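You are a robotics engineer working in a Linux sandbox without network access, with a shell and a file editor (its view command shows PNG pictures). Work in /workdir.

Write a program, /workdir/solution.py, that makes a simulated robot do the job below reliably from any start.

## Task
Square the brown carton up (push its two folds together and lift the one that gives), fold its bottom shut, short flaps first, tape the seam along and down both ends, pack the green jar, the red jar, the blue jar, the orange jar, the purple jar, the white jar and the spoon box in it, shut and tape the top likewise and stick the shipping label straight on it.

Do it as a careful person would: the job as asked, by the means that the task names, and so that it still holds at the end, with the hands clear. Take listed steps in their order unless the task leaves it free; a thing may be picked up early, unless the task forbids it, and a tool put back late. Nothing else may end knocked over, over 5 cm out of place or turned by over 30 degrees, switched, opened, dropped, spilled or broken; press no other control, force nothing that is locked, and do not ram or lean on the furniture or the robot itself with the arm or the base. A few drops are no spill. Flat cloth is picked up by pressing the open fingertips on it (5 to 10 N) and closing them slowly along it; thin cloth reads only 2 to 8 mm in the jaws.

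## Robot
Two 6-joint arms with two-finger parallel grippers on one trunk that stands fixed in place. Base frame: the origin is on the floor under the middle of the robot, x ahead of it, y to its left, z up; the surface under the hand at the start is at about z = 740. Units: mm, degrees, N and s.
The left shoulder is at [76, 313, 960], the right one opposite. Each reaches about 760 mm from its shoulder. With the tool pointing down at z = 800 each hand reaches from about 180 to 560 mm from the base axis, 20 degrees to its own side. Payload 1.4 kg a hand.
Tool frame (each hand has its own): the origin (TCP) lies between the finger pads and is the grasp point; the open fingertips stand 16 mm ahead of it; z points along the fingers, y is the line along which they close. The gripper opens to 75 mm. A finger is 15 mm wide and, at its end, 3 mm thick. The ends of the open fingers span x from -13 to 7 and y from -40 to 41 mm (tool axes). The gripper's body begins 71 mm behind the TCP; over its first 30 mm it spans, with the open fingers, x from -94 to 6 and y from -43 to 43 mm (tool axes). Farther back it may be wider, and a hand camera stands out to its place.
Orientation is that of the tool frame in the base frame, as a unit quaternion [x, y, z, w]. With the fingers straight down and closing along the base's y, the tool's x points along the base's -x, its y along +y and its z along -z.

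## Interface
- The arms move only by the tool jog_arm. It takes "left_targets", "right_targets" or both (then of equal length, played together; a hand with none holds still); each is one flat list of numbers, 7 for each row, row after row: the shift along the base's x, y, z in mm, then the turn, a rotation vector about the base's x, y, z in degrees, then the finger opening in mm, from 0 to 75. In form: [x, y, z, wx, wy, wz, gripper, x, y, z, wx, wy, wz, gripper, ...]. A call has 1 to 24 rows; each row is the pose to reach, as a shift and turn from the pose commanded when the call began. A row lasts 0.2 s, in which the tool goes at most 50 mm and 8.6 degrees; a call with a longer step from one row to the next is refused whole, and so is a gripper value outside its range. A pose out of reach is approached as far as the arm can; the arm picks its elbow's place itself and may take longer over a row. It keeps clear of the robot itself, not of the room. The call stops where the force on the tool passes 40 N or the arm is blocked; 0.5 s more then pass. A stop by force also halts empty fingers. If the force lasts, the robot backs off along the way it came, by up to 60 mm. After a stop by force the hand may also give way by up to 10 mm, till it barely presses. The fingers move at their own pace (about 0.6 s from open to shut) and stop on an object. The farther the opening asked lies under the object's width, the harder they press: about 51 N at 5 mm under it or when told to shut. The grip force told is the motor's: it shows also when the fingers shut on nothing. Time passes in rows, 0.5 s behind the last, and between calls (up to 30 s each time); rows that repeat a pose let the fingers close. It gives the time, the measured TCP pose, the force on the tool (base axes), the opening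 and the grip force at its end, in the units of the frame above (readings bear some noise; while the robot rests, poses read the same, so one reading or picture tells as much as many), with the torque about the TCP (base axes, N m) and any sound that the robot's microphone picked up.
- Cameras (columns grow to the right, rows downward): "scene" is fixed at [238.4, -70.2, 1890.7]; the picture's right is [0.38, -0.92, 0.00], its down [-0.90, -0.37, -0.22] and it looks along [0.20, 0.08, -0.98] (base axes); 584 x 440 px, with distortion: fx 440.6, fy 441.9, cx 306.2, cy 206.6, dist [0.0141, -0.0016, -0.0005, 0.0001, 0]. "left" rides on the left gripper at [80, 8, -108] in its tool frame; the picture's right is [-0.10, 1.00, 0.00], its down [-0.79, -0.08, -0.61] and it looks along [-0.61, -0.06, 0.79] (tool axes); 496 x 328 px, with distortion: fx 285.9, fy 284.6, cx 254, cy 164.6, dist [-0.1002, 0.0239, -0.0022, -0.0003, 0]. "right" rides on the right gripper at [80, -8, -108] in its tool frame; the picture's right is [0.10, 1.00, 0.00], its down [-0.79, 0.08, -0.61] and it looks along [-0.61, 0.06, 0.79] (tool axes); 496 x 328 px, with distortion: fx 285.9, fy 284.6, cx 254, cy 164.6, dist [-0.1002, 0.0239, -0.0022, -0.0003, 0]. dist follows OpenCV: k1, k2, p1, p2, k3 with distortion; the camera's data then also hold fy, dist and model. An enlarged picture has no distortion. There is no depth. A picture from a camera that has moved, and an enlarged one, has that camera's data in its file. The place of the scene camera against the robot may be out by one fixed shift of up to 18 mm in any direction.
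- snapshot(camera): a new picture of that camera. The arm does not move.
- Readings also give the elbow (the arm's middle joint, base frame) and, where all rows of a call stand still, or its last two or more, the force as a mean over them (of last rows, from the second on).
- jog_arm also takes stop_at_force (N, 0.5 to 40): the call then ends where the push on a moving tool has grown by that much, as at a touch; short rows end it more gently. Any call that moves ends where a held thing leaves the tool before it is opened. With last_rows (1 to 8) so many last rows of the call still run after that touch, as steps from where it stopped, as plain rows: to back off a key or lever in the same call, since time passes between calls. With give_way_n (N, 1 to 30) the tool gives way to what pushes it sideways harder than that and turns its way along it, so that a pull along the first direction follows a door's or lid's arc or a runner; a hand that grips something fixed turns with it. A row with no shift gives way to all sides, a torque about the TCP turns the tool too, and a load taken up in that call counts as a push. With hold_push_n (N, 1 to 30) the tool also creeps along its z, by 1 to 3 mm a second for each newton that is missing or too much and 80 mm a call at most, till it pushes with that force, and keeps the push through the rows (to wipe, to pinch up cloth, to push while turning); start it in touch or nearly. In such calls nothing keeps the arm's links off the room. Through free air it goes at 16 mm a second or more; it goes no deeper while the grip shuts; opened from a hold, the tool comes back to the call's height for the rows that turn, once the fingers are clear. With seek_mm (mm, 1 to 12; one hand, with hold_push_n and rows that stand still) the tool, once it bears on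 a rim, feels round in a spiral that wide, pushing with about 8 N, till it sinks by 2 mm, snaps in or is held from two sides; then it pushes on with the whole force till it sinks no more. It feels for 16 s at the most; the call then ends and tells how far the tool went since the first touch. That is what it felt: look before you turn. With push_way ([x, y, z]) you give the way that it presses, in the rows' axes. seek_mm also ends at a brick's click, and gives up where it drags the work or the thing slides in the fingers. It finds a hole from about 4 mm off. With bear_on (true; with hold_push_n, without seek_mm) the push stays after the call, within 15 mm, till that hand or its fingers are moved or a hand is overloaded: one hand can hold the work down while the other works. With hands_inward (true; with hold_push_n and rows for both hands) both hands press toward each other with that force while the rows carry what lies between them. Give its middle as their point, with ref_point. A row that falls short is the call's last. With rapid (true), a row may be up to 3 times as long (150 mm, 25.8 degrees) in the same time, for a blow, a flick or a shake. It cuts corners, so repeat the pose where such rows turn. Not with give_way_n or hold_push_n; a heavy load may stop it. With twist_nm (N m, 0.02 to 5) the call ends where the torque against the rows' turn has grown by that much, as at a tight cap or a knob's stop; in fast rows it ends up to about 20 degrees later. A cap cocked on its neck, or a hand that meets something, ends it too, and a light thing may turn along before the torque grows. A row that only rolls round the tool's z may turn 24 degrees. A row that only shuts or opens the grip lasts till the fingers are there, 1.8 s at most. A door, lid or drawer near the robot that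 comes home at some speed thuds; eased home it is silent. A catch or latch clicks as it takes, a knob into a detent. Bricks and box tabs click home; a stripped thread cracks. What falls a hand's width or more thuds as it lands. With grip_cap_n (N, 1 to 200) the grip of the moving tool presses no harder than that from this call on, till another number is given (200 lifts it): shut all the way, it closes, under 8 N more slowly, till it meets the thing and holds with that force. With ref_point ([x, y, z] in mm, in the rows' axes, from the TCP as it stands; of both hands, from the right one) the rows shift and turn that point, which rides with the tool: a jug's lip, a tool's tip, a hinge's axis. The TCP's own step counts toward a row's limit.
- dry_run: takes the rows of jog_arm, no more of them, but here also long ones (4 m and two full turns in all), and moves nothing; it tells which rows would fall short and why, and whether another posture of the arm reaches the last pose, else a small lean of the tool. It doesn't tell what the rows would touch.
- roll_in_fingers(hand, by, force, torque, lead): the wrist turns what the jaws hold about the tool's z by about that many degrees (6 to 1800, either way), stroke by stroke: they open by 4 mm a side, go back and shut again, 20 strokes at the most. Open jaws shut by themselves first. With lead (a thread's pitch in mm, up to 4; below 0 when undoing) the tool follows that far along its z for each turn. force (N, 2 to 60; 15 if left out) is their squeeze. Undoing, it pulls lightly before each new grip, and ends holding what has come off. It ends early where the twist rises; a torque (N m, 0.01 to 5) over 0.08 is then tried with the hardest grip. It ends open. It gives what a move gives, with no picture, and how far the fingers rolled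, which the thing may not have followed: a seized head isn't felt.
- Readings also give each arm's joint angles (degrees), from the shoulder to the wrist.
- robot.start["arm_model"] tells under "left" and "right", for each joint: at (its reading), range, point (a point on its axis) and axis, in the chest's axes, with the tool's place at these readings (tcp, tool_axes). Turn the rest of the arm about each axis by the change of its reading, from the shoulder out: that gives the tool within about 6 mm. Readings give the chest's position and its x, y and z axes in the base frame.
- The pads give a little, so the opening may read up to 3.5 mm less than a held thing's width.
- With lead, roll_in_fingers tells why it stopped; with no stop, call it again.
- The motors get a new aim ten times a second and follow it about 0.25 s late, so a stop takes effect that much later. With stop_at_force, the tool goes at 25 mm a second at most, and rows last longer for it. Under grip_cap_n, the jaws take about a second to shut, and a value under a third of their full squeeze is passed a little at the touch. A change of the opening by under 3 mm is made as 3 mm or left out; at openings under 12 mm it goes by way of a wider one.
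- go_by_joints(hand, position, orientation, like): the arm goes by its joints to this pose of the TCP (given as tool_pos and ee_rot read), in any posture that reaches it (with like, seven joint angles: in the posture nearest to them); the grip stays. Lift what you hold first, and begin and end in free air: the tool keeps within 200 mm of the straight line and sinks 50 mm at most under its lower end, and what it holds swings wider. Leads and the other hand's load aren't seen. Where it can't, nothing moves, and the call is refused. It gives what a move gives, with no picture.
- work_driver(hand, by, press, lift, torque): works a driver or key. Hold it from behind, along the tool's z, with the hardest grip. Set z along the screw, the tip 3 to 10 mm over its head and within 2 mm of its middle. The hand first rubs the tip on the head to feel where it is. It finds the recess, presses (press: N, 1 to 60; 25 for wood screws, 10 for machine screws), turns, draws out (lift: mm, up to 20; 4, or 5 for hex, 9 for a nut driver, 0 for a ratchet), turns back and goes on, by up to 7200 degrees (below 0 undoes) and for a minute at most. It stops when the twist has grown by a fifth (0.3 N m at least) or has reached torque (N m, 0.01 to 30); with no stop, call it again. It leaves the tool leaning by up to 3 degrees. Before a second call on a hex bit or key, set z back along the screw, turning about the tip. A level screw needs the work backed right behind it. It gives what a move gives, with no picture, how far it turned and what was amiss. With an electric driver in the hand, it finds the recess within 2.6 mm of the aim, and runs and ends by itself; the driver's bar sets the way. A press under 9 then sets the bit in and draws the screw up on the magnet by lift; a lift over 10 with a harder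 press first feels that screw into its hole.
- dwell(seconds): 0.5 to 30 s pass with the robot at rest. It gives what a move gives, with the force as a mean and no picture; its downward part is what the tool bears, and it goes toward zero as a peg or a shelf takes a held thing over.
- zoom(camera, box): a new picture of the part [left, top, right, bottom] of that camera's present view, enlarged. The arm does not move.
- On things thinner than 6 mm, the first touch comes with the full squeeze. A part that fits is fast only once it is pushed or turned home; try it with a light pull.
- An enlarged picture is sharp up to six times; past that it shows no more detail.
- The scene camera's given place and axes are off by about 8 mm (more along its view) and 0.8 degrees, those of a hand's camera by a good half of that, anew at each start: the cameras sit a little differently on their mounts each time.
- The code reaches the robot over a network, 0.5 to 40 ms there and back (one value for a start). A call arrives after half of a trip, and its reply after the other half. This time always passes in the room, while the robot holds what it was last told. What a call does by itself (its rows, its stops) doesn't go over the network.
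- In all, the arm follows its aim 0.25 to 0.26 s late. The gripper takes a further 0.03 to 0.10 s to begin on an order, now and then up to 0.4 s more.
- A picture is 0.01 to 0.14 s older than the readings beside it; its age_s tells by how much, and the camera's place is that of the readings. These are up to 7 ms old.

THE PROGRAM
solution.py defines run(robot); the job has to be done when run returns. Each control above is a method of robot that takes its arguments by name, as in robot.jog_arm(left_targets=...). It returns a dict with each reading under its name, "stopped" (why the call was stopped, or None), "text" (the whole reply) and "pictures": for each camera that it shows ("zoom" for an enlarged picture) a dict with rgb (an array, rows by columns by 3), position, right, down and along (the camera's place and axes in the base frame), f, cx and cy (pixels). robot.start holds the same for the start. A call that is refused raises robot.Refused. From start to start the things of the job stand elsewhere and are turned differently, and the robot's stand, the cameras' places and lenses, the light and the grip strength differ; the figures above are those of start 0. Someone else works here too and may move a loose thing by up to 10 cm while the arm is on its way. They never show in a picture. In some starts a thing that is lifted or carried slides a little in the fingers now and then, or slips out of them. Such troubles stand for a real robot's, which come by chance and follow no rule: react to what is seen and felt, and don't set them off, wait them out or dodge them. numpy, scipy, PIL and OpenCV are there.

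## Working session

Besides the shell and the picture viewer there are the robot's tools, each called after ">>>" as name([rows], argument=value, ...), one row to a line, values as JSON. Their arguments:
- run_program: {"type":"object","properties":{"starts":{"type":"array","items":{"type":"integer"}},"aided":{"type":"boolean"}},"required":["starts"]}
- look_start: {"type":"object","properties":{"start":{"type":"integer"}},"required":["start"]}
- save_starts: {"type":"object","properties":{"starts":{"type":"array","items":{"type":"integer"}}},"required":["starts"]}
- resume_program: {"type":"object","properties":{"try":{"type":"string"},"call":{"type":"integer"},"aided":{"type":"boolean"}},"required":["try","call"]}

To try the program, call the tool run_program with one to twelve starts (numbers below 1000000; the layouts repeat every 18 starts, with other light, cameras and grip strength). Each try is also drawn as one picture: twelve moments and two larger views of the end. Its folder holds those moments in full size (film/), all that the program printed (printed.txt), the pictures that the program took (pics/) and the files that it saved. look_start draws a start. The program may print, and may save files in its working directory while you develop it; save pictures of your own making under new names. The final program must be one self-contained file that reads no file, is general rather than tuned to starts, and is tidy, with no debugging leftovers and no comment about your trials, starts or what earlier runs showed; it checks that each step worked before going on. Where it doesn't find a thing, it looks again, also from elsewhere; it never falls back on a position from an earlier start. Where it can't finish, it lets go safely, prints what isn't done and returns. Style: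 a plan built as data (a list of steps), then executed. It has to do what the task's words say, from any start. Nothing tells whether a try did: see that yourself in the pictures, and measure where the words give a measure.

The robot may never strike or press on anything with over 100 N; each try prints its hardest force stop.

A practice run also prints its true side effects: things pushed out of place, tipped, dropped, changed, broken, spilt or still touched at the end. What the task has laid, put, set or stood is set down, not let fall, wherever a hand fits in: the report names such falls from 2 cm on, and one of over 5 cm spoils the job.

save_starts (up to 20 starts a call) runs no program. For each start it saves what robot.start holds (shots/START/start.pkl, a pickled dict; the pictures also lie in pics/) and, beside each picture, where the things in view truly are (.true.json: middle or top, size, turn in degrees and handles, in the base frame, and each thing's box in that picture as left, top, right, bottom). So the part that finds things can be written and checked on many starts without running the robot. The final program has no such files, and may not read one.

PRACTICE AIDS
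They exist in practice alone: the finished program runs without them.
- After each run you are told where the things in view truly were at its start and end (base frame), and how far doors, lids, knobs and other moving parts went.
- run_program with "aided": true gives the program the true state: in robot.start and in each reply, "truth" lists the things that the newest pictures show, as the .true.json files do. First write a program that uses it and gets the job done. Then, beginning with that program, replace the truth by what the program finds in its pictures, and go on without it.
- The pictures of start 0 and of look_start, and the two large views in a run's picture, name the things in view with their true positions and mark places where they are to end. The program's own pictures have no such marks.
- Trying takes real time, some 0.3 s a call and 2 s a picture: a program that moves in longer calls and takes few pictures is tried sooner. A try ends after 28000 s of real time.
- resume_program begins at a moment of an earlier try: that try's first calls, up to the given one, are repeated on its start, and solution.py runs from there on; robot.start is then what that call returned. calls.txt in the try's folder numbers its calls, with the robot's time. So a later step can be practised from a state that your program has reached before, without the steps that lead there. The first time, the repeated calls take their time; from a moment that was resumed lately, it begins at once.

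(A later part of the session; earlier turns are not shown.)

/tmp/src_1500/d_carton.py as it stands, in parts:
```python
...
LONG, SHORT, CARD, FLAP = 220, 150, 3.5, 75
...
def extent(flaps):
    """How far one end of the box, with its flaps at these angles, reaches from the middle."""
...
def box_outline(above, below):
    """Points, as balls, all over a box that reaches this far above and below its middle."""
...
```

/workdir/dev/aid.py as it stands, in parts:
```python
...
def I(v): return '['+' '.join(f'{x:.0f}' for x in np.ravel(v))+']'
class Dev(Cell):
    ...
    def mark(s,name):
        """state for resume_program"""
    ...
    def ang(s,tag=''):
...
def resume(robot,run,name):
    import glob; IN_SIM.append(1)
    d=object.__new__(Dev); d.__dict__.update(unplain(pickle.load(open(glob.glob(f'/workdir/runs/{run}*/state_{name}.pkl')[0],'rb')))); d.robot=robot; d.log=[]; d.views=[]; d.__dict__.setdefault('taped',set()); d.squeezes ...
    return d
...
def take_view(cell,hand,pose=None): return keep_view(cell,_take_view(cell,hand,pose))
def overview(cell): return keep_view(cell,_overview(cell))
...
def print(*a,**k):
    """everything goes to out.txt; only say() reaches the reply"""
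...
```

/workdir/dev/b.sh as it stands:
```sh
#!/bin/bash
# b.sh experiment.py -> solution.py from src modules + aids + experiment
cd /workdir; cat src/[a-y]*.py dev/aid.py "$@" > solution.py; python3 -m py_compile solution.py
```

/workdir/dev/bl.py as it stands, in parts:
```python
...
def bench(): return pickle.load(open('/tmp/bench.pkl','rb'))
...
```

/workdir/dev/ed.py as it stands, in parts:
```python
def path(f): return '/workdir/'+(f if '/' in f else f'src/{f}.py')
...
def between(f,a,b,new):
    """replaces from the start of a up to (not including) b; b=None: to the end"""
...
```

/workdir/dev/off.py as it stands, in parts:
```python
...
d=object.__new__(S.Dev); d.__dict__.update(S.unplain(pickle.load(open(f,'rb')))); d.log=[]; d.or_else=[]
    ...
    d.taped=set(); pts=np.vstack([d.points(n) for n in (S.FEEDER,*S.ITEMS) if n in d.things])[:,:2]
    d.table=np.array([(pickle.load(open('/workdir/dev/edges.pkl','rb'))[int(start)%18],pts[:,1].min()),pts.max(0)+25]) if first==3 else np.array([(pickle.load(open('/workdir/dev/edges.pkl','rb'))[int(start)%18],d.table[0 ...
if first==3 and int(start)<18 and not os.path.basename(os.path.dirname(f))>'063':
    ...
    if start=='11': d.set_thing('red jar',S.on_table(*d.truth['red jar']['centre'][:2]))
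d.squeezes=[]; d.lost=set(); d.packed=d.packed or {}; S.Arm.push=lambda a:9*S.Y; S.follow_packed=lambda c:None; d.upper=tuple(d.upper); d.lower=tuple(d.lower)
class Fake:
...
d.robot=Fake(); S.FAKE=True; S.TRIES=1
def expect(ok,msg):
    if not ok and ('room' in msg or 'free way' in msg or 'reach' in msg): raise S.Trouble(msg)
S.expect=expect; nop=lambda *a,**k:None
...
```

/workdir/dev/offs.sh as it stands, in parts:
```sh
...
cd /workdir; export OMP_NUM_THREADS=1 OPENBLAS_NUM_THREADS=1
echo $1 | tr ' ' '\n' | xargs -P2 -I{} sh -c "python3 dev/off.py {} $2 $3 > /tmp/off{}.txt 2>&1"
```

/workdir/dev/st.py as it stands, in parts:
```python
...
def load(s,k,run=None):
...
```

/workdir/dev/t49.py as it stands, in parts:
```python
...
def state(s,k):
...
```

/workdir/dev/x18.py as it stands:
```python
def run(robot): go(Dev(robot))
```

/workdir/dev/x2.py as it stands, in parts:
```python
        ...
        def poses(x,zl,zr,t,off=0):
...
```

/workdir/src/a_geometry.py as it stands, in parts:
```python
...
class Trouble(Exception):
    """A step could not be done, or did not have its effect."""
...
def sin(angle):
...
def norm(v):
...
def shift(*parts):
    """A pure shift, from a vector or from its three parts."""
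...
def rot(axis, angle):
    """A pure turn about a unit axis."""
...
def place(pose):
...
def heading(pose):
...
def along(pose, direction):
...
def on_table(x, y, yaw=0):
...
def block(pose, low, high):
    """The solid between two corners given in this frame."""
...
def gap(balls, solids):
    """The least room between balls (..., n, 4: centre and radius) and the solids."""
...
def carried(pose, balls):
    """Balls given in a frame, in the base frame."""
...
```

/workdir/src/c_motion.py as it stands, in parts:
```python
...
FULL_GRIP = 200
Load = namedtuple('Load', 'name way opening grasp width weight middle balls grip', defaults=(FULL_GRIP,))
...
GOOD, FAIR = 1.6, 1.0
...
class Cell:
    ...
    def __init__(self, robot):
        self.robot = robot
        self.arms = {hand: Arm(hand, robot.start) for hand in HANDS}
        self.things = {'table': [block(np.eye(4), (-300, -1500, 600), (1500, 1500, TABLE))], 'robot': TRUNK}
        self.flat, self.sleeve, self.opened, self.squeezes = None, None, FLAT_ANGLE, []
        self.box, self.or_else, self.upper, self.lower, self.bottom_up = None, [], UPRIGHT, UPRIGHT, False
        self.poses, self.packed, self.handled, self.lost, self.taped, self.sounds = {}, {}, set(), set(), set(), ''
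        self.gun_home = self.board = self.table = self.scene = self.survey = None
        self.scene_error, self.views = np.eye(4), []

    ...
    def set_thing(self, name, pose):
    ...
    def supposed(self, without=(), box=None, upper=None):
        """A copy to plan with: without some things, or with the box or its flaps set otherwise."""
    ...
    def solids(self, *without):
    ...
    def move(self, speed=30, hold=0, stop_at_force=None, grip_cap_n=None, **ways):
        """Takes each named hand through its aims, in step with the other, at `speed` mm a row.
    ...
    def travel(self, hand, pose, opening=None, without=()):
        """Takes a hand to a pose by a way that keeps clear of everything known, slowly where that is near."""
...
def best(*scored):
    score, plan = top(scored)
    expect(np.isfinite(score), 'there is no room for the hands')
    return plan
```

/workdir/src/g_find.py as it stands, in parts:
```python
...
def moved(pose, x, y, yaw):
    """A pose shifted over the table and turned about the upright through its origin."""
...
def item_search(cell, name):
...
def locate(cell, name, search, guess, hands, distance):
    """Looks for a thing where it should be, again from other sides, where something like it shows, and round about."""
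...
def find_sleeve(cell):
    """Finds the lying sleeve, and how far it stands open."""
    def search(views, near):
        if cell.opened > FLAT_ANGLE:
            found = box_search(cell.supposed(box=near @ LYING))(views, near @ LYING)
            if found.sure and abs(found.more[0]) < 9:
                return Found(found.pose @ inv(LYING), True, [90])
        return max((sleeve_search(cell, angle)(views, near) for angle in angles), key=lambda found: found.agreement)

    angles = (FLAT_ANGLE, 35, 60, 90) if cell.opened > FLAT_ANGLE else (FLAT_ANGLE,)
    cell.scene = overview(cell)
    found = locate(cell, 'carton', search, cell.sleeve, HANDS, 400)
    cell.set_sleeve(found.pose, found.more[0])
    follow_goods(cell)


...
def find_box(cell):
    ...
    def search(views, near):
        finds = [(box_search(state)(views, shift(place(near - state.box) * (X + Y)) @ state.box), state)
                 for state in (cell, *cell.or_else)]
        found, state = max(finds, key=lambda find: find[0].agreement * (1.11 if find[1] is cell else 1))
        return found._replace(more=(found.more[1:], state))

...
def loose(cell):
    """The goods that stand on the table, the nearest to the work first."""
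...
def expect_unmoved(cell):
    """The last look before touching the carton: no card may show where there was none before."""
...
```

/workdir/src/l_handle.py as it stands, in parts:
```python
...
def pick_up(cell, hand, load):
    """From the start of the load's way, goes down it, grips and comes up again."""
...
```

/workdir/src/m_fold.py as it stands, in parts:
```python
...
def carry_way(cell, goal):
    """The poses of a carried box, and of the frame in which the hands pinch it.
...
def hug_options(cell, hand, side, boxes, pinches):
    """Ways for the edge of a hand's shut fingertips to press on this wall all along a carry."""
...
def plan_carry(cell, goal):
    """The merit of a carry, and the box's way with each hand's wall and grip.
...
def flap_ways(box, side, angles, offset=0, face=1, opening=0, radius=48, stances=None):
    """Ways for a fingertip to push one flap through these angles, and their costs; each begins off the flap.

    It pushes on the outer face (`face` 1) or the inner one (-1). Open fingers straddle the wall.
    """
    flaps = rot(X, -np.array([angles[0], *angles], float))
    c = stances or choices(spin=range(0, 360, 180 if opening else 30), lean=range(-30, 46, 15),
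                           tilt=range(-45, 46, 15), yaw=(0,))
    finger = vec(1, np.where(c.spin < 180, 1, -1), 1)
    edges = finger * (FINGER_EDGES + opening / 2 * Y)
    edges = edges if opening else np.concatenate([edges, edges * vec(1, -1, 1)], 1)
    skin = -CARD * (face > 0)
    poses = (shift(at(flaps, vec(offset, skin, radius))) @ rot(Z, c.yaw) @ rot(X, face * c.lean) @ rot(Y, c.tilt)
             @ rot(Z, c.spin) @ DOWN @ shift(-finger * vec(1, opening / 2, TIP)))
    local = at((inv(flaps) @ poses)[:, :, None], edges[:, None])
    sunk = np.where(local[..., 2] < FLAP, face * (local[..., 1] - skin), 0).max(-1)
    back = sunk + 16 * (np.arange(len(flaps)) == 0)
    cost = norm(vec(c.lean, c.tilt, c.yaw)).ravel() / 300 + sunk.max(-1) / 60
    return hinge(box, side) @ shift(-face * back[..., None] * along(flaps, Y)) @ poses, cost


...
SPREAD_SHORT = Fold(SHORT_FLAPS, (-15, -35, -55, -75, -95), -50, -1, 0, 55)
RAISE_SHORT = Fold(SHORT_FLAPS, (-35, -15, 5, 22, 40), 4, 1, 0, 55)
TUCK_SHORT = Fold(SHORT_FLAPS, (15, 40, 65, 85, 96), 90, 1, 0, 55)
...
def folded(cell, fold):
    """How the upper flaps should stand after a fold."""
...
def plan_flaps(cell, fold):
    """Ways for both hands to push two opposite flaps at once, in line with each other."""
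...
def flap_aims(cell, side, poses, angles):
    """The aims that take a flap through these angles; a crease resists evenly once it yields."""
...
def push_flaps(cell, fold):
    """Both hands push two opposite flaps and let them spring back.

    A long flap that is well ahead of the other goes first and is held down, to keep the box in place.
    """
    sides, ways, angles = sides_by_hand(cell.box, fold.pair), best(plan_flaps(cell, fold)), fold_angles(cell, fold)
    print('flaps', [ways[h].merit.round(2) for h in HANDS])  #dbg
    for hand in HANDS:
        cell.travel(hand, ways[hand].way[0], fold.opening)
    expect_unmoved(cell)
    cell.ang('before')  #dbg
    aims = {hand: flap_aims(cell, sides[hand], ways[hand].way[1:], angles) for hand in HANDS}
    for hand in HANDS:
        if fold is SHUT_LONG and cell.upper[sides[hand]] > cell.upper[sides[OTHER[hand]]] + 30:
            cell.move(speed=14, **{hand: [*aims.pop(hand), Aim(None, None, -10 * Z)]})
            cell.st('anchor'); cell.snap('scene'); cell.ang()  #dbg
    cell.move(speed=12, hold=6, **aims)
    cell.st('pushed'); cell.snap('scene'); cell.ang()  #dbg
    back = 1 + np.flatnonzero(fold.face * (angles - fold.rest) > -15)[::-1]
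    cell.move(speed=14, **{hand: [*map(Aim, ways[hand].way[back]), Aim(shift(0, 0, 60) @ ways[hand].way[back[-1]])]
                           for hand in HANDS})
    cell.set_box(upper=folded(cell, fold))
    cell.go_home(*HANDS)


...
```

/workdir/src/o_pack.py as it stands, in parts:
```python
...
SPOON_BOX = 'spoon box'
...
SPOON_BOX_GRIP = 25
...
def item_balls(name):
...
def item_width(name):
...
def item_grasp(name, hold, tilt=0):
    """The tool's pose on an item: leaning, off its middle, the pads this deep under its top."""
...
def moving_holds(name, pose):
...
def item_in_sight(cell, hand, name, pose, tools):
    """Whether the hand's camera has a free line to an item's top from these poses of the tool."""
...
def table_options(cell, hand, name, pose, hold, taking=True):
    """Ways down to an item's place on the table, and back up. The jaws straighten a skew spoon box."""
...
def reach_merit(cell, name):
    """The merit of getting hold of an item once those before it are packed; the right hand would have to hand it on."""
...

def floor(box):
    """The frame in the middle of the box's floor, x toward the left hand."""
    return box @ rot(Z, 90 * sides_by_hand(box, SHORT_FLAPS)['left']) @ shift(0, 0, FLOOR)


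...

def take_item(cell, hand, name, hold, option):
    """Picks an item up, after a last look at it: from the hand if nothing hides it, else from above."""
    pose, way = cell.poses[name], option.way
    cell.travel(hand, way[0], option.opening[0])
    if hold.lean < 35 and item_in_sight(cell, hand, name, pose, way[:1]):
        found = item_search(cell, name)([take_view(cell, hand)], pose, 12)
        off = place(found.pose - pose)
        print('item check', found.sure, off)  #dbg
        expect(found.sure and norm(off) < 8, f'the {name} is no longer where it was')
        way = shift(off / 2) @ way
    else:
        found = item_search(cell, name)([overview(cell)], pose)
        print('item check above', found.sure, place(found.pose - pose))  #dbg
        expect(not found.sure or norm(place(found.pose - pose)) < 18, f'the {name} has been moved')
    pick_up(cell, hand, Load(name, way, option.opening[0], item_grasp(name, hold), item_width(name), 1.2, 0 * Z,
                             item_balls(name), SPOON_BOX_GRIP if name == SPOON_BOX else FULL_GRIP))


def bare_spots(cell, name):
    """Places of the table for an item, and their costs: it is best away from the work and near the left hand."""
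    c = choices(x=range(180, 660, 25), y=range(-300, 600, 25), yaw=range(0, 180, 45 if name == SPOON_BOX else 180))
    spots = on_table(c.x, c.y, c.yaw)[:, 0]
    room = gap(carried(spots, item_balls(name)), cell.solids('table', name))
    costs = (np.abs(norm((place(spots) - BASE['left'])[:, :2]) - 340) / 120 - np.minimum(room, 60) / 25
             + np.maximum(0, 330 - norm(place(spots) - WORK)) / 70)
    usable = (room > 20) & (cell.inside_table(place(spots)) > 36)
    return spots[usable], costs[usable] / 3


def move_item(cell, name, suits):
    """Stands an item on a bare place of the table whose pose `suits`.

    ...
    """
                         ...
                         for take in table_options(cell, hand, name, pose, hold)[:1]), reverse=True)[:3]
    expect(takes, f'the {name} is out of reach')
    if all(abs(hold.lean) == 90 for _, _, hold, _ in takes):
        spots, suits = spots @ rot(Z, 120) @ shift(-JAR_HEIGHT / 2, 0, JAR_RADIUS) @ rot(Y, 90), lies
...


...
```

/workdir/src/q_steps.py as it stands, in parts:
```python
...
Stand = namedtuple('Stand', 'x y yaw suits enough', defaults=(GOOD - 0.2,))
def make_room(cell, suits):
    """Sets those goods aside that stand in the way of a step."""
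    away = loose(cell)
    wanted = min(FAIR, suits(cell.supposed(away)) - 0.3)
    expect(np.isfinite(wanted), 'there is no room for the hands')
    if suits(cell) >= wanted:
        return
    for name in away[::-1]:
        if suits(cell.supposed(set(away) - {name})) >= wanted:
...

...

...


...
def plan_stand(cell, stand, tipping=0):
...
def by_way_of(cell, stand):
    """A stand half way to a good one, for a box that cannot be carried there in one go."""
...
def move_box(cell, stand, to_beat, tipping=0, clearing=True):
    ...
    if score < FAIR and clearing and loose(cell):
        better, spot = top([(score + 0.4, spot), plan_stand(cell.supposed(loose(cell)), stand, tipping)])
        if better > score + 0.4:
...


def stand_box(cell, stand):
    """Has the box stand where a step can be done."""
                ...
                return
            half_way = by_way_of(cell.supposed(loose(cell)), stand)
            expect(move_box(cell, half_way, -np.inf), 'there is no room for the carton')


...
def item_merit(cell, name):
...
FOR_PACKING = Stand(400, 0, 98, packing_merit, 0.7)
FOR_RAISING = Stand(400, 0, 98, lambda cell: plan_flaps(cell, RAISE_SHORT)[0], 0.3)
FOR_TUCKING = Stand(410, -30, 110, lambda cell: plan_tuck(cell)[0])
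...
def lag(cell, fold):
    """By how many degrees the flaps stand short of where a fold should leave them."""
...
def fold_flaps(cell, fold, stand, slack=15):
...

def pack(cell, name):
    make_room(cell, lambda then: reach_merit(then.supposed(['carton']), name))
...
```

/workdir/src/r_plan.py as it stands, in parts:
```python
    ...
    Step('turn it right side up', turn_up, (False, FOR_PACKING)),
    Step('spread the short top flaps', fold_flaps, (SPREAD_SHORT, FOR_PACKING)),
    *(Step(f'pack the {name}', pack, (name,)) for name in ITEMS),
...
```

```bash
cd /workdir; sed -n 1,34p src/a_geometry.py; cat src/n_tape.py; cat src/p_label.py
```

```text
"""Square, fold, tape, pack and label a shipping carton with two soft-jointed arms.

Lengths are in mm, angles in degrees, forces in N. A pose is a 4 x 4 matrix in the base frame;
most functions also take whole arrays of poses, so that many ways of doing a step can be
compared at once.
"""
import copy
import itertools
import re
from collections import namedtuple
from contextlib import suppress
from functools import partial

import cv2
import numpy as np
from scipy import ndimage, sparse
from scipy.optimize import least_squares
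from scipy.spatial.transform import Rotation


class Trouble(Exception):
    """A step could not be done, or did not have its effect."""


def expect(holds, otherwise):
    if not holds:
        raise Trouble(otherwise)


# ---------------------------------------------------------------------------------------------
# Geometry
# ---------------------------------------------------------------------------------------------

X, Y, Z = np.eye(3)
# ---------------------------------------------------------------------------------------------
# The tape gun. Its frame lies in the middle of the handle, x toward the roller, and z is up
# while it lies on the table.
# ---------------------------------------------------------------------------------------------

GUN_LEVEL, HANDLE_WIDTH = 29, 22
ROLLER = vec(235, -32, 0)
GUN_BALLS = np.array([(x, 0, 0, 17) for x in (-42, -15, 15, 45)]
                     + [(128.7 + 34 * cos(a), 28.3 + 34 * sin(a), z, 21) for a in range(0, 360, 45) for z in (-9, 9)]
                     + [(x, y, z, 10) for x, y in ((80, -15), (150, -22), (195, -25), (222, -15), (235, -32))
                        for z in (-19, 17)])


def gun_solids(gun):
    return [block(gun, (-58, -11, -GUN_LEVEL), (75, 11, 18)), drum(gun @ shift(128.7, 28.3, -GUN_LEVEL), 54, 60),
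            block(gun, (150, -45, -GUN_LEVEL), (248, 10, 26))]


def gun_grasp(turned, lean, reach=30):
    """The tool's pose on the handle; `turned` puts the hand's camera on the roller's side."""
    return shift(reach, 0, -19) @ rot(Y, -np.asarray(lean)) @ rot(Z, 180 * turned) @ DOWN @ shift(0, 0, -TIP)


TAPE_GRASP, TURN_GRASP = gun_grasp(1, 20), gun_grasp(0, 0)


# The stations of a strip up one end, along the seam and down the other end: the roller's way along
# the seam and its height over the lid, the handle's elevation, and the push along and upward.
# At the corners the push turns later than the way, or the roller would be caught under them.
TAPE_WAY = np.array([
    (-151, -40, 92, 0, 0), (-126, -52, 92, 0, 0), (-126, -52, 92, 7, 0), (-126, -45, 92, 7, 2.5),
    (-126, -15, 90, 6.5, 2.5), (-126, -5, 90, 5, 2.5), (-120, 8, 90, 4.5, 2), (-104, 13, 90, 2.5, 0),
    (-98, 12.5, 90, 2, -7), (-55, 12.5, 90, 1.5, -7.5), (-5, 12.5, 88, 1.5, -7.5), (30, 12.5, 72, 1.5, -7.5),
    (65, 12.5, 54, 1.5, -7.5), (98, 12.5, 46, 1.5, -7), (106, 12.5, 45, 2, -5), (124, 4, 43, 2, -3.5),
    (128, -10, 41, 0, -2.5), (126, -12, 40, -7, -2), (126, -52, 40, -7, -2), (134, -52, 66, -4, 0),
    (161, -42, 66, 0, 0), (165, 20, 66, 0, 0)])
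STUCK, CLIMBED, TACKED, CROSSED, ROUNDED, DOWN_END, CUT = 2, 7, 10, 12, 16, 18, 19
ON_FIRST_END = -117


def tape_way(seam):
    """The gun's poses and pushes at the stations; `seam` lies on the shut flaps, x the way of travel."""
    way, up, raised, ahead, upward = TAPE_WAY.T
    guns = seam @ shift(way, 0, up) @ rot(Y, 180 - raised) @ rot(X, -90) @ shift(-ROLLER)
    return guns, along(seam, vec(ahead, 0, upward))


def gun_lifts(grasps):
    """Ways down onto the handle for these tool poses."""
    return shift(0, 0, vec(70, 40, 20, 0)) @ grasps


def gun_access(cell, gun, grasp):
    """The merit of taking or laying the gun at this pose with this grasp."""
    room = gap(carried(gun, GUN_BALLS), cell.solids('table', GUN))
    joint, free = cell.room('right', gun_lifts(gun @ grasp)[None], 50, without=[GUN])
    return float(merit(joint[0], min(free[0], 2 * room)))


def parking_spots(cell):
    """Where the gun can be laid so that the hand can take it both ways round, the best first."""
    c = choices(turn=range(30, 100, 10), x=range(-90, 91, 30), y=range(-120, 61, 20))
    spots = cell.gun_home @ shift(c.x, c.y, 0) @ rot(Z, c.turn)
    room = gap(carried(spots[:, 0], GUN_BALLS), cell.solids('table', GUN))
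    overhang = np.maximum(0, 50 - cell.inside_table(at(spots[:, 0], (128.7, 28.3, 0))))
    cost = 1 - np.clip(room / 30, 0, 1) + overhang / 20 + (np.hypot(c.x, c.y + 120) / 500 + c.turn / 400).ravel()
    ways = np.concatenate([gun_lifts(spots @ grasp) for grasp in (TURN_GRASP, TAPE_GRASP)], 1)
    return [spots[option.number, 0]
            for option in cell.options('right', ways, 50, np.where(room > 8, cost, np.inf), without=[GUN])]


def take_gun(cell, grasp):
    gun = cell.poses[GUN]
    cell.travel('right', gun_lifts(gun @ grasp)[0], 50)
    found = gun_search(cell)([take_view(cell, 'right')], gun, 0)
    print('gun check', found.sure, I(place(found.pose) - place(gun)))  #dbg
    expect(found.sure and norm(place(found.pose - gun)) < 10, 'the tape gun is no longer where it was')
    pick_up(cell, 'right', Load(GUN, gun_lifts(gun @ grasp), 50, grasp, HANDLE_WIDTH, 4.6, vec(120, 12, 0), GUN_BALLS))


def lay_gun(cell, gun):
    way = gun_lifts(gun @ cell.arms['right'].load.grasp)
    cell.travel('right', way[0])
    put_down(cell, 'right', way, 50, way[:1])


def park_gun(cell, suits=lambda pose: 0):
    """Turns the gun on the table; of the best spots it takes the one that `suits` most."""
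    spots = parking_spots(cell)[:30]
    spot = best(*((suits(spot) - number / 100, spot) for number, spot in enumerate(spots)))
    print('park', len(spots), I(place(spot)), I(heading(spot)))  #dbg
    take_gun(cell, TURN_GRASP)
    lay_gun(cell, spot)
    find_gun(cell)


def lid(box):
    """The frame in the middle of the shut upper flaps, x along the seam toward the left hand."""
    return box @ rot(Z, 90 * sides_by_hand(box, SHORT_FLAPS)['left']) @ shift(0, 0, LONG_WALL / 2 + CARD)


def lid_solid(seam):
    return block(seam, (-LONG / 2 - CARD, -SHORT / 2 - CARD, -LONG_WALL), (LONG / 2 + CARD, SHORT / 2 + CARD, 0))


# Fingertips coming down on the lid: their heights and, where each takes one of the long flaps,
# their opening and the force that the flaps need.
DESCENT, SPREAD, FLAP_SPRINGS = vec(75, 38, 25, 12, 0), vec(66, 66, 54, 46, 42), vec(0, 0, 4, 8, 11)


def press_options(cell, hand, seam, spots, opening, others, count=1):
    """The best ways for fingertips to come down on one of these spots of the lid, clear of the other arm's balls."""
    shut = not np.any(opening)
    c = choices(spot=range(len(spots)), spin=range(0, 360, 30 if shut else 180), lean=range(-60, 61, 15),
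                tilt=range(-60, 61, 20) if shut else (0,))
    x, y = np.array(spots, float)[c.spot.astype(int)].transpose(2, 0, 1)
    poses = seam @ shift(x, y, DESCENT) @ rot(X, c.tilt) @ rot(Y, c.lean) @ rot(Z, c.spin) @ DOWN @ shift(-1, 0, -TIP)
    kept = []
    for option in cell.options(hand, poses, opening, np.hypot(c.lean, c.tilt) / 150, without=['carton'],
                               touched=[lid_solid(seam)]):
        if len(kept) >= count and option.merit < kept[count - 1].merit:
            break
        apart = arms_apart(others[::2, None], arm_balls(hand, option.way[::4], np.max(opening))).min()
        if apart > 8:
            kept.append(option._replace(merit=option.merit - max(0, 0.9 - apart / 35)))
            kept.sort(key=lambda option: -option.merit)
    return kept[:count]


def bear_down(cell, hand, option, force, springs=(0, 0, 0, 0, 0)):
    """From the start of a way, comes down on the lid, which resists with the forces `springs`, and stays there."""
    aims = [Aim(pose, opening, -spring * Z) for pose, opening, spring in zip(option.way, option.opening, springs)]
    cell.move(speed=10, **{hand: [*aims, Aim(None, None, -0.8 * force * Z)]})
    cell.press(hand, -Z, force, most=8)
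    cell.st('borne', [hand])  #dbg
    expect(norm(at(cell.arms[hand].pose - option.way[-1], TIP * Z)) < 32, f'the {hand} hand slid off the lid')


def let_up(cell, hand, sideways=0 * Z):
    pose = cell.arms[hand].aim
    cell.move(speed=12, **{hand: [Aim(None), Aim(shift(0, 0, 12) @ pose), Aim(shift(sideways + 60 * Z) @ pose)]})


def plan_tape(cell):
    """The merit of taping the box where it stands, and the left hand's two holds."""
    arm, seam = cell.arms['right'], lid(cell.box)
    guns, _ = tape_way(seam)
    poses = guns @ TAPE_GRASP
    balls = np.concatenate([arm_balls('right', poses, HANDLE_WIDTH), carried(guns, GUN_BALLS)], -2)
    joints = arm.joints_for(poses)
    score = merit(joint_room(joints).min(), min(gap(balls, cell.solids('carton', GUN)).min(),
                                                arm.trunk_room(joints).min()))
    if np.isfinite(score):
        first = press_options(cell, 'left', seam, [(72, 0), (86, 0)], SPREAD, balls[:TACKED + 1])
        second = press_options(cell, 'left', seam, [(x, -55) for x in (-70, -25, 25)], 0, balls[CROSSED:])
        if first and second:
            return weakest(score, first[0].merit, second[0].merit), (first[0], second[0])
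    return -np.inf, None


def tape(cell):
    """Runs a strip over the seam with the gun in the right hand, feeling for the box's two ends.

    The left hand holds the flaps shut till the strip does, then the box, and takes up the roller's push.
    """
    left, right, start = cell.arms['left'], cell.arms['right'], cell.box
    first, second = best(plan_tape(cell))
    ahead = along(lid(start), X)
    print('tape', [o.merit.round(2) for o in (first, second)])  #dbg

    def roll(station, end, share=0, speed=8, hold=1):
        seam = lid(cell.box)
        guns, pushes = (part[station + 1:end + 1] for part in tape_way(seam))
        ways = {'right': [Aim(gun @ TAPE_GRASP, None, push) for gun, push in zip(guns, pushes)]}
        if share:
            ways['left'] = [Aim(None, None, left.force * Z - share * (push @ ahead) * ahead) for push in pushes]
        cell.move(speed=speed, hold=hold, **ways)
        tape_rep(cell, seam, end, 230 * (end in (TACKED, DOWN_END, CUT)))  #dbg
        return at(inv(seam) @ right.pose, right.contact)

    cell.travel('left', first.way[0], first.opening[0])
    expect_unmoved(cell)
    bear_down(cell, 'left', first, 21, FLAP_SPRINGS * (cell.upper != SHUT))
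    cell.or_else = [cell.supposed()]
    cell.set_box(upper=SHUT)
    cell.travel('right', tape_way(lid(start))[0][0] @ TAPE_GRASP)
    held_rep(cell, 'right', 'at start')  #dbg
    right.contact, cell.sounds = at(inv(TAPE_GRASP), ROLLER), ''
    slid = roll(-1, STUCK, 0.7, speed=10, hold=4)[0] - ON_FIRST_END
    if abs(slid) > 10:
        cell.set_box(shift(slid * ahead) @ cell.box)
        roll(STUCK - 1, STUCK, 0.7, hold=4)
    roll(STUCK, CLIMBED, 0.7, speed=7)
    cell.catch_up('right', Z)
    expect('rip' in cell.sounds, 'the tape did not stick')
    roll(CLIMBED, TACKED, 0.7)
    cell.or_else = []
    let_up(cell, 'left', 40 * ahead)
    cell.go_home('left')
    roll(TACKED, CROSSED, speed=9)
    second = second._replace(way=shift(place(cell.box - start)) @ second.way)
    cell.travel('left', second.way[0], 0)
    bear_down(cell, 'left', second, 16)
    for station in (CROSSED, *[ROUNDED - 3] * 4):
        if roll(station, ROUNDED, 0.6)[2] < -3:
            break
        cell.set_box(shift(14 * ahead) @ cell.box)
    cell.catch_up('right', -Z)
    for station in (ROUNDED, DOWN_END - 1, DOWN_END - 1):
        depth = -roll(station, DOWN_END, 0.6)[2]
        roll(DOWN_END, CUT, 0.6)
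        if 'snap' in cell.sounds:
            break
        cell.set_box(shift(-4 * ahead) @ cell.box)
    roll(CUT, CUT + 1, 0.6)
    let_up(cell, 'left')
    cell.go_home('left')
    roll(CUT + 1, CUT + 2, speed=15)
    right.contact = TIP * Z
    expect('snap' in cell.sounds, 'the tape was not cut')
    expect(depth > 36, 'the tape did not go down the far end')
    cell.taped.add(cell.bottom_up)


def tape_shows(cell):
    """Whether the last views show a strip that lies on both flaps all along the seam."""
    grid, shown = at(lid(cell.box), vec(np.arange(-100, 101, 10)[:, None], vec(-47, -9, 9, 47), 0)), False
    for view in (cell.scene, *cell.views):
        brown, clear = view.sample(view.tints(), grid)[..., :2].sum(-1), view.sample(view.clear, grid) > 0.99
        shown = shown | (brown[:, 1:3] - brown[:, ::3] > 0.25) & clear[:, 1:3] & clear[:, ::3]
    print('tape shows', shown.mean(0) * 100)  #dbg
    return shown.mean(0).min() > 0.7


# ---------------------------------------------------------------------------------------------
# The label. Its frame lies in its middle, x along it from the free end toward the feeder.
# ---------------------------------------------------------------------------------------------

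LABEL_LONG, LABEL_WIDE, LABEL_FREE, LABEL_LEVEL = 114, 76, 28, 75
LABEL_BEND = shift(LABEL_FREE - LABEL_LONG / 2, 0, 2)


def feeder_solids(label):
    return [block(label, (-33, -60, -LABEL_LEVEL), (85, 60, -1))]


def label_solid(label):
    return block(label, (-LABEL_LONG / 2, -LABEL_WIDE / 2, 0), (LABEL_LONG / 2, LABEL_WIDE / 2, 0.2))


def label_pinches():
    """Tool poses that pinch the label's free end, in a frame on the line where that end bends."""
    c = choices(y=(-20, 0, 20), swing=range(-60, 61, 15), dip=(20, 30, 40), roll=(-90, 90))
    pinches = (rot(Y, c.dip) @ shift(-16, c.y, 0) @ rot(Z, c.swing) @ rot(Y, -90) @ rot(Z, c.roll)
               @ DOWN @ shift(0, 0, -TIP))
    return pinches, (c.dip / 60 + np.abs(c.swing) / 200).ravel() - 0.6


def label_goals(box):
    """Places for the label: on one long flap, its long side along the seam."""
    return [lid(box) @ rot(Z, turn) @ shift(0, y, 0) for turn in (0, 180) for y in (-33, 33)]


def label_shows(cell, *poses):
    """Whether the last views show the label at one of these poses."""
    return any(colour_share(cell, 'white', pose, 50, 30) > 0.5 for pose in poses)


def wipe_options(cell, hand, goal, start, end):
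    """Ways to stroke along the label with shut fingertips that trail behind the hand."""
    c = choices(spin=range(0, 360, 30), lean=(5, 20, 35, 50), tilt=range(-45, 46, 15))
    stops = shift(vec(start, start, start, end, end), 0, vec(50, 15, 0, 0, 50))
    poses = (goal @ stops @ rot(X, c.tilt) @ rot(Y, np.sign(end - start) * c.lean) @ rot(Z, c.spin)
             @ DOWN @ shift(-1, 0, -TIP))
    return cell.options(hand, poses, 0, np.hypot(c.lean - 25, c.tilt) / 200, without=['carton'],
                        touched=[lid_solid(lid(cell.box))])


def label_takes(cell):
    """For each pinch the way to it, level at first, and that way's merit."""
    feeder = cell.poses[FEEDER]
    takes = feeder @ LABEL_BEND @ label_pinches()[0]
    level = shift(0, 0, place(feeder)[2] - at(takes, TIP * Z)[..., 2]) @ takes
    takes = np.concatenate([shift(along(feeder, -35 * X)) @ level, level, takes], 1)
    return takes, merit(*cell.room('right', takes, 26, without=[FEEDER], touched=cell.things[FEEDER]))


def plan_label(cell):
    """The right hand's ways to lay the label on the box and to wipe it, and the left hand's hold on it."""
    (pinches, cost), load = label_pinches(), cell.arms['right'].load
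    if load.name == LABEL:
        pinches, cost = load.grasp[None, None], 0
    else:
        cost = cost + np.maximum(0, 2 - label_takes(cell)[1])
    hanging, heights = LABEL_LONG - LABEL_FREE, vec(80, 55, 36, 18, 2)
    rolling = shift(LABEL_LONG / 2 - np.sqrt(hanging ** 2 - np.minimum(heights, 55) ** 2), 0, heights)
    rolling = np.array([*rolling, shift(-28, 0, 4) @ rolling[-1], shift(-60, 0, 50) @ rolling[-1]])
    plans = []
    for goal in label_goals(cell.box):
        lays = cell.options('right', goal @ rolling @ pinches, 10, cost,
                            without=['carton'], touched=[lid_solid(lid(cell.box))])
        wipes = wipe_options(cell, 'right', goal, -5, -LABEL_LONG / 2 - 5)
        for lay in lays[:8:2]:
            busy = arm_balls('right', lay.way[4:], 10)
            holds = press_options(cell, 'left', goal, [(45, -15), (45, 15)], 0, busy, 10)
            score, ways = cell.pair([hold._replace(way=hold.way[-1:], opening=0, number=n)
                                     for n, hold in enumerate(holds)], wipes)
            if ways:
                plans.append((weakest(lay.merit, score), (lay, ways['right'], holds[ways['left'].number])))
    return top(plans)


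def take_label(cell):
    """Pinches the label's free end and peels it off the feeder."""
    number = best(plan_label(cell))[0].number
    way, feeder = label_takes(cell)[0][number], cell.poses[FEEDER]
    cell.travel('right', way[0], 26)
    cell.move(speed=10, hold=1, right=map(Aim, way[1:]))
    cell.grip('right', 0)
    cell.move(speed=10, right=[Aim(shift(along(feeder, step)) @ way[-1]) for step in ((-5, 0, 12), (-30, 0, 100))])
    drooping = carried(rot(Y, 40), vec(vec(20, 55, 90).repeat(2), [-28, 28] * 3, 0, 15))
    cell.arms['right'].load = Load(LABEL, shift(0, 0, vec(100, 20, 5)) @ way[-1], 26, label_pinches()[0][number, 0],
                                   0, 0, 0 * Z, drooping)
    held_rep(cell, 'right', 'peeled')  #dbg


def stick_label(cell):
    """Rolls the label onto the lid from its far end and strokes it down."""
    arm = cell.arms['right']
    lay, wipe, hold = best(plan_label(cell))
    print('label', lay.merit, wipe.merit, hold.merit)  #dbg
    cell.travel('right', lay.way[0])
    expect_unmoved(cell)
    label_rep(cell, 'over')  #dbg
    arm.load = NO_LOAD
    cell.move(speed=7, hold=1, right=map(Aim, lay.way[1:5]))
    label_rep(cell, 'laid')  #dbg
    cell.travel('left', hold.way[0], 0)
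    bear_down(cell, 'left', hold, 12)
    cell.grip('right', 8)
    cell.move(speed=7, right=map(Aim, lay.way[5:]))
    label_rep(cell, 'out')  #dbg
    cell.travel('right', wipe.way[0], 0)
    cell.move(speed=8, right=[Aim(pose, 0, -force * Z) for pose, force in zip(wipe.way, (0, 0, 4, 4, 0))])
    label_rep(cell, 'wiped')  #dbg
    cell.go_home('right')
    let_up(cell, 'left')
    cell.go_home('left')
```

```bash
cd /workdir; cat > /tmp/e.py <<'E'
import sys; sys.path.insert(0,'/workdir/dev'); from ed import *
sub('a_geometry','''def expect(holds, otherwise):''','''class NoRoom(Trouble):
    """No way was found for a move, so it was not begun."""


def expect(holds, otherwise):''')
sub('c_motion','''    expect(np.isfinite(score), 'there is no room for the hands')
    return plan''','''    if not np.isfinite(score):
        raise NoRoom('there is no room for the hands')
    return plan''')
sub('c_motion',"self.scene_error, self.views = np.eye(4), []","self.scene_error, self.views, self.doubted = np.eye(4), [], {}")
sub('m_fold','''    back = sunk + 16 * (np.arange(len(flaps)) == 0)
''','''    off = 16 * (np.arange(len(flaps)) == 0)[:, None]
    back = (sunk[..., None] + off) * along(flaps, Y) + off * sin(max(0, -face * angles[0])) * Y
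''')
sub('m_fold',"shift(-face * back[..., None] * along(flaps, Y)) @ poses","shift(-face * back) @ poses")
sub('m_fold','''    cell.ang('before')  #dbg
''','''    cell.ang('before')  #dbg
    cell.or_else = [cell.supposed(upper=folded(cell, fold._replace(pair=pair)))
                    for pair in ((), fold.pair[:1], fold.pair[1:], fold.pair)]
''')
sub('m_fold','''    expect_unmoved(cell)
    cell.move(speed=12, hold=1, **{hand: flap_aims(cell, side,''','''    expect_unmoved(cell)
    cell.or_else = [cell.supposed(), cell.supposed(upper=folded(cell, TUCK_SHORT._replace(rest=50)))]
    cell.move(speed=12, hold=1, **{hand: flap_aims(cell, side,''')
sub('g_find',"for state in (cell, *cell.or_else)]","for state in states]")
sub('g_find','''    cell.scene = overview(cell)
    found = locate(cell, 'carton', search, cell.box, HANDS, 400)''','''    states = [cell, *(state for state in cell.or_else if state.upper != cell.upper or state.box is not cell.box)]
    cell.scene = overview(cell)
    found = locate(cell, 'carton', search, cell.box, HANDS, 400)''')
between('o_pack','def take_item(','def bare_spots(','''def last_look(cell, hand, name, hold, tool):
    """How far an item stands off its place, seen from the hand or else from above; None if it seems to be gone."""
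    pose = cell.poses[name]
    if hold.lean < 35 and item_in_sight(cell, hand, name, pose, tool[None]):
        found = item_search(cell, name)([take_view(cell, hand)], pose, 12)
        print('item check', found.sure, place(found.pose - pose))  #dbg
        return place(found.pose - pose) if found.sure and norm(place(found.pose - pose)) < 8 else None
    found = item_search(cell, name)([overview(cell)], pose)
    print('item check above', found.sure, place(found.pose - pose))  #dbg
    return None if found.sure and norm(place(found.pose - pose)) > 18 else 0 * Z


def take_item(cell, hand, name, hold, option):
    """Picks an item up. A doubt about its place is not raised again once a closer look has cleared it."""
    pose, way = cell.poses[name], option.way
    cell.travel(hand, way[0], option.opening[0])
    if norm(cell.doubted.pop(name, 0 * Z) - place(pose)) > 6:
        off = last_look(cell, hand, name, hold, way[0])
        if off is None:
            cell.doubted[name] = place(pose)
            raise Trouble(f'the {name} is no longer where it was')
        way = shift(off / 2) @ way
    pick_up(cell, hand, Load(name, way, option.opening[0], item_grasp(name, hold), item_width(name), 1.2, 0 * Z,
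                             item_balls(name), SPOON_BOX_GRIP if name == SPOON_BOX else FULL_GRIP))


''')
sub('o_pack','''def floor(box):''','''def movable(cell):
    """The goods on the table that a hand can get hold of, the nearest to the work first."""
    return [name for name in loose(cell) if any(table_options(cell, hand, name, cell.poses[name], hold)
                                                for hand in HANDS for hold in moving_holds(name, cell.poses[name]))]


def floor(box):''')
sub('o_pack',"""    expect(takes, f'the {name} is out of reach')
""","""    if not takes:
        raise NoRoom(f'the {name} is out of reach')
""")
sub('q_steps',"""    away = loose(cell)
    wanted = min(FAIR, suits(cell.supposed(away)) - 0.3)
    expect(np.isfinite(wanted), 'there is no room for the hands')
    if suits(cell) >= wanted:
        return
""","""    here = suits(cell)
    if here >= FAIR:
        return
    away = movable(cell)
    wanted = min(FAIR, suits(cell.supposed(away)) - 0.3)
    expect(np.isfinite(wanted), 'there is no room for the hands')
    if here >= wanted:
        return
""")
sub('q_steps',"plan_stand(cell.supposed(loose(cell)), stand, tipping)])","plan_stand(cell.supposed(movable(cell)), stand, tipping)])")
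sub('q_steps',"by_way_of(cell.supposed(loose(cell)), stand)","by_way_of(cell.supposed(movable(cell)), stand)")
sub('q_steps','''def pack(cell, name):''','''def shade_merit(cell):
    """The merit of the room between the goods and what the spread flaps will cover."""
    shade = block(cell.box, (-LONG / 2 - 62, -SHORT / 2, -100), (LONG / 2 + 62, SHORT / 2, 100))
    return min([2] + [0.8 + gap(carried(cell.poses[name], item_balls(name)), [shade]) / 25 for name in loose(cell)])


def spread_top(cell):
    if lag(cell, SPREAD_SHORT) > 15:
        stand_box(cell, FOR_PACKING)
        with suppress(NoRoom):
            make_room(cell, shade_merit)
    fold_flaps(cell, SPREAD_SHORT, FOR_SPREADING)


def pack(cell, name):''')
sub('q_steps',"FOR_RAISING = ","FOR_SPREADING = Stand(400, 0, 98, lambda cell: plan_flaps(cell, SPREAD_SHORT)[0], 0.3)\nFOR_RAISING = ")
sub('r_plan',"fold_flaps, (SPREAD_SHORT, FOR_PACKING)),","spread_top),")
sub('dev/aid.py',"d.__dict__.setdefault('lost',set());","d.__dict__.setdefault('lost',set()); d.__dict__.setdefault('doubted',{});")
sub('dev/off.py',"d.squeezes=[]; d.lost=set();","d.squeezes=[]; d.lost=set(); d.doubted={};")
E
python3 /tmp/e.py; dev/b.sh dev/x18.py; export OMP_NUM_THREADS=1; (python3 dev/off.py 69 8 17 068 > /tmp/o1.txt 2>&1 &  python3 dev/off.py 69 11 13 068 > /tmp/o2.txt 2>&1; wait); cat /tmp/o1.txt /tmp/o2.txt | cut -c1-160
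```

```text
== 8 spread the short top flaps [call 623 t=1233 real 0 cpu 0 mem 96]
move blue jar left Hold(lean=-15, offset=0, depth=20.5) 2.13 2.13 [357 151 783]
item check True [0. 0. 0.]
flaps [np.float64(2.02), np.float64(2.0)]
== 9 pack the green jar [call 643 t=1273 real 6 cpu 6 mem 128]
move green jar left Hold(lean=58, offset=0, depth=8.333333333333334) 1.93 1.6 [600 245 792]
item check above True [0. 0. 0.]
pack green jar Hold(lean=24, offset=0, depth=10) 1.93 1.57
item check True [0. 0. 0.]
== 10 pack the red jar [call 667 t=1326 real 15 cpu 15 mem 128]
pack red jar Hold(lean=16, offset=0, depth=10) 2.23 1.44
item check True [0. 0. 0.]
== 11 pack the blue jar [call 680 t=1355 real 17 cpu 17 mem 128]
pack blue jar Hold(lean=8, offset=0, depth=10) 1.14 1.13
item check True [0. 0. 0.]
== 12 pack the orange jar [call 692 t=1384 real 19 cpu 19 mem 128]
pack orange jar Hold(lean=8, offset=0, depth=10) 2.19 1.36
item check True [0. 0. 0.]
== 13 pack the purple jar [call 704 t=1413 real 20 cpu 21 mem 128]
pack purple jar Hold(lean=24, offset=0, depth=10) 2.2 1.39
item check True [0. 0. 0.]
== 14 pack the white jar [call 716 t=1441 real 22 cpu 22 mem 128]
pack white jar Hold(lean=24, offset=0, depth=10) 2.15 1.55
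item check True [0. 0. 0.]
== 15 pack the spoon box [call 728 t=1471 real 23 cpu 24 mem 128]
stand 0.85 0.85
move spoon box left Hold(lean=0, offset=35, depth=13) 1.53 2.19 [345 225 767]
item check True [0. 0. 0.]
pack spoon box Hold(lean=16, offset=32, depth=5) 2.19 0.26
item check True [0. 0. 0.]
== 16 raise the short top flaps [call 752 t=1523 real 36 cpu 36 mem 131]
flaps [np.float64(1.93), np.float64(1.93)]
done ['the carton did not tip over as it should']
memory 131 cpu 38
== 11 pack the blue jar [call 719 t=1430 real 0 cpu 0 mem 95]
move blue jar left Hold(lean=-15, offset=0, depth=20.5) 0.62 2.15 [355 177 783]
item check above True [0. 0. 0.]
pack blue jar Hold(lean=8, offset=0, depth=10) 1.61 1.37
item check above True [0. 0. 0.]
== 12 pack the orange jar [call 743 t=1481 real 5 cpu 5 mem 119]
pack orange jar Hold(lean=8, offset=0, depth=10) 1.95 1.62
item check True [0. 0. 0.]
done ['the carton did not tip over as it should']
memory 119 cpu 8
```

```bash
cd /workdir; cat > /tmp/a.py <<'E'
import sys,os; sys.path.insert(0,'/workdir/dev')
from st import *
d=load(69,11,'068'); d.set_thing('blue jar',on_table(364,112)); os.chdir('/tmp/off69'); d.mark('11'); print(reach_merit(d,'blue jar'))
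E
python3 /tmp/a.py; python3 dev/off.py 69 11 13 2>&1 | cut -c1-160
```

```text
-inf
== 11 pack the blue jar [call 719 t=1430 real 0 cpu 1 mem 96]
stand -inf -inf
stand -inf -inf
pack the blue jar: there is no room for the carton
   at expect:33 < stand_box:2871 < pack:3002 < attempt:3101 [719]
FAILED 11 pack the blue jar ['the carton did not tip over as it should', 'there is no room for the carton']
memory 128 cpu 84
```

```bash
cd /workdir; cat > /tmp/a.py <<'E'
import sys,os; sys.path.insert(0,'/workdir/dev')
from st import *
d=load(69,11); print(I(place(d.box)),heading(d.box))
for dx,dy,dyaw in ((0,-50,0),(30,-50,0),(20,-80,8),(20,-60,-8)):
    goal=moved(d.box,dx,dy,dyaw); boxes,pinches=carry_way(d,goal)
    swept = carried(boxes, box_outline(extent(d.upper), extent(d.lower))); print('room',I(gap(swept, d.solids('table', 'carton'))), plan_carry(d,goal)[0], reach_merit(d.supposed(box=goal),'blue jar'),item_merit(d.supposed(box=goal),'blue jar'))
    for side in range(4):
        for off in (0,-45,45):
            spots=pinches @ shift(along(rot(Z, 90 * (side%2)), off * Y))
            print('  ',side,off,[[round(o.merit,2) for o in hug_options(d,h,side,boxes,spots)[:1]] for h in HANDS],end='')
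        print()
E
python3 /tmp/a.py | sed 's/np.float64//g'
```

```text
[406 -32 789] 99.25000000000001
room [16 16 27 38 50 62 62] -inf 2.0 1.0724935301370362
   0 0 [[], []]   0 -45 [[], []]   0 45 [[], []]
   1 0 [[(2.15)], [(2.15)]]   1 -45 [[(2.15)], [(2.15)]]   1 45 [[(2.15)], [(2.15)]]
   2 0 [[], []]   2 -45 [[], []]   2 45 [[], []]
   3 0 [[], []]   3 -45 [[], []]   3 45 [[], []]
room [16 16 28 40 53 66 66] -inf 2.0 1.0534036161487723
   0 0 [[], []]   0 -45 [[], []]   0 45 [[], []]
   1 0 [[(2.15)], [(2.16)]]   1 -45 [[(2.15)], [(2.15)]]   1 45 [[(2.15)], [(2.15)]]
   2 0 [[], []]   2 -45 [[], []]   2 45 [[], []]
   3 0 [[], []]   3 -45 [[], []]   3 45 [[], []]
room [16 16 34 54 75 95 95] -inf 2.0 0.7188822655266391
   0 0 [[], []]   0 -45 [[], []]   0 45 [[], []]
   1 0 [[(2.13)], [(2.15)]]   1 -45 [[(2.14)], [(2.15)]]   1 45 [[(2.15)], [(2.14)]]
   2 0 [[], []]   2 -45 [[], []]   2 45 [[], []]
   3 0 [[], []]   3 -45 [[], []]   3 45 [[], []]
room [16 16 28 41 55 70 70] -inf 2.0 0.9412364395597207
   0 0 [[], []]   0 -45 [[], []]   0 45 [[], []]
   1 0 [[(2.15)], [(2.16)]]   1 -45 [[(2.15)], [(2.15)]]   1 45 [[(2.15)], [(2.15)]]
   2 0 [[], []]   2 -45 [[], []]   2 45 [[], []]
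   3 0 [[], []]   3 -45 [[], []]   3 45 [[], []]
```

```bash
cd /workdir; cat > /tmp/e.py <<'E'
import sys; sys.path.insert(0,'/workdir/dev'); from ed import *
sub('a_geometry','''def expect(holds, otherwise):
    if not holds:
        raise Trouble(otherwise)''','''def expect(holds, otherwise, kind=Trouble):
    if not holds:
        raise kind(otherwise)''')
sub('c_motion','''    if not np.isfinite(score):
        raise NoRoom('there is no room for the hands')
''','''    expect(np.isfinite(score), 'there is no room for the hands', NoRoom)
''')
sub('o_pack',"""    if not takes:
        raise NoRoom(f'the {name} is out of reach')
""","""    expect(takes, f'the {name} is out of reach', NoRoom)
""")
sub('q_steps',"'there is no room for the carton')","'there is no room for the carton', NoRoom)")
sub('q_steps',"expect(np.isfinite(wanted), 'there is no room for the hands')","expect(np.isfinite(wanted), 'there is no room for the hands', NoRoom)")
sub('q_steps','''def pack(cell, name):
    make_room(cell, lambda then: reach_merit(then.supposed(['carton']), name))
    stand_box(cell, FOR_PACKING._replace(suits=lambda then: min(item_merit(then, name), reach_merit(then, name))))
''','''def pack(cell, name):
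    """Packs one item. If the box stands badly and its spread flaps leave no hold, they are raised to move it."""
    make_room(cell, lambda then: reach_merit(then.supposed(['carton']), name))
    try:
        stand_box(cell, FOR_PACKING._replace(suits=lambda then: min(item_merit(then, name), reach_merit(then, name))))
    except NoRoom:
        fold_flaps(cell, RAISE_SHORT, FOR_RAISING)
        spread_top(cell)
''')
sub('dev/off.py',"""def expect(ok,msg):
    if not ok and ('room' in msg or 'free way' in msg or 'reach' in msg): raise S.Trouble(msg)""","""def expect(ok,msg,kind=S.Trouble):
    if not ok and ('room' in msg or 'free way' in msg or 'reach' in msg): raise kind(msg)""")
E
python3 /tmp/e.py; dev/b.sh dev/x18.py;  python3 /tmp/a.py >/dev/null;  cat > /tmp/a.py <<'E'
import sys,os; sys.path.insert(0,'/workdir/dev')
from st import *
d=load(69,11,'068'); d.set_thing('blue jar',on_table(364,112)); os.chdir('/tmp/off69'); d.mark('11'); print(reach_merit(d,'blue jar'))
E
python3 /tmp/a.py; python3 dev/off.py 69 11 13 2>&1 | cut -c1-160
```

```text
-inf
== 11 pack the blue jar [call 719 t=1430 real 0 cpu 1 mem 96]
stand -inf -inf
stand -inf -inf
flaps [np.float64(1.93), np.float64(1.93)]
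stand 1.09 1.35
carry [400 -80 789] [90] {'left': 0, 'right': 2} [np.float64(2.21), np.float64(2.23)]
move blue jar left Hold(lean=0, offset=0, depth=18.0) 2.19 2.22 [355 250 786]
item check True [0. 0. 0.]
flaps [np.float64(1.91), np.float64(2.01)]
pack blue jar Hold(lean=16, offset=0, depth=10) 2.23 1.07
item check True [0. 0. 0.]
== 12 pack the orange jar [call 765 t=1538 real 111 cpu 112 mem 130]
pack orange jar Hold(lean=8, offset=0, depth=10) 2.23 1.22
item check True [0. 0. 0.]
done ['the carton did not tip over as it should']
memory 130 cpu 113
```

```bash
cd /workdir; dev/b.sh dev/x18.py
free -m | head -2
```

```text
               total        used        free      shared  buff/cache   available
Mem:            3984         401        3252          13         586        3583
```

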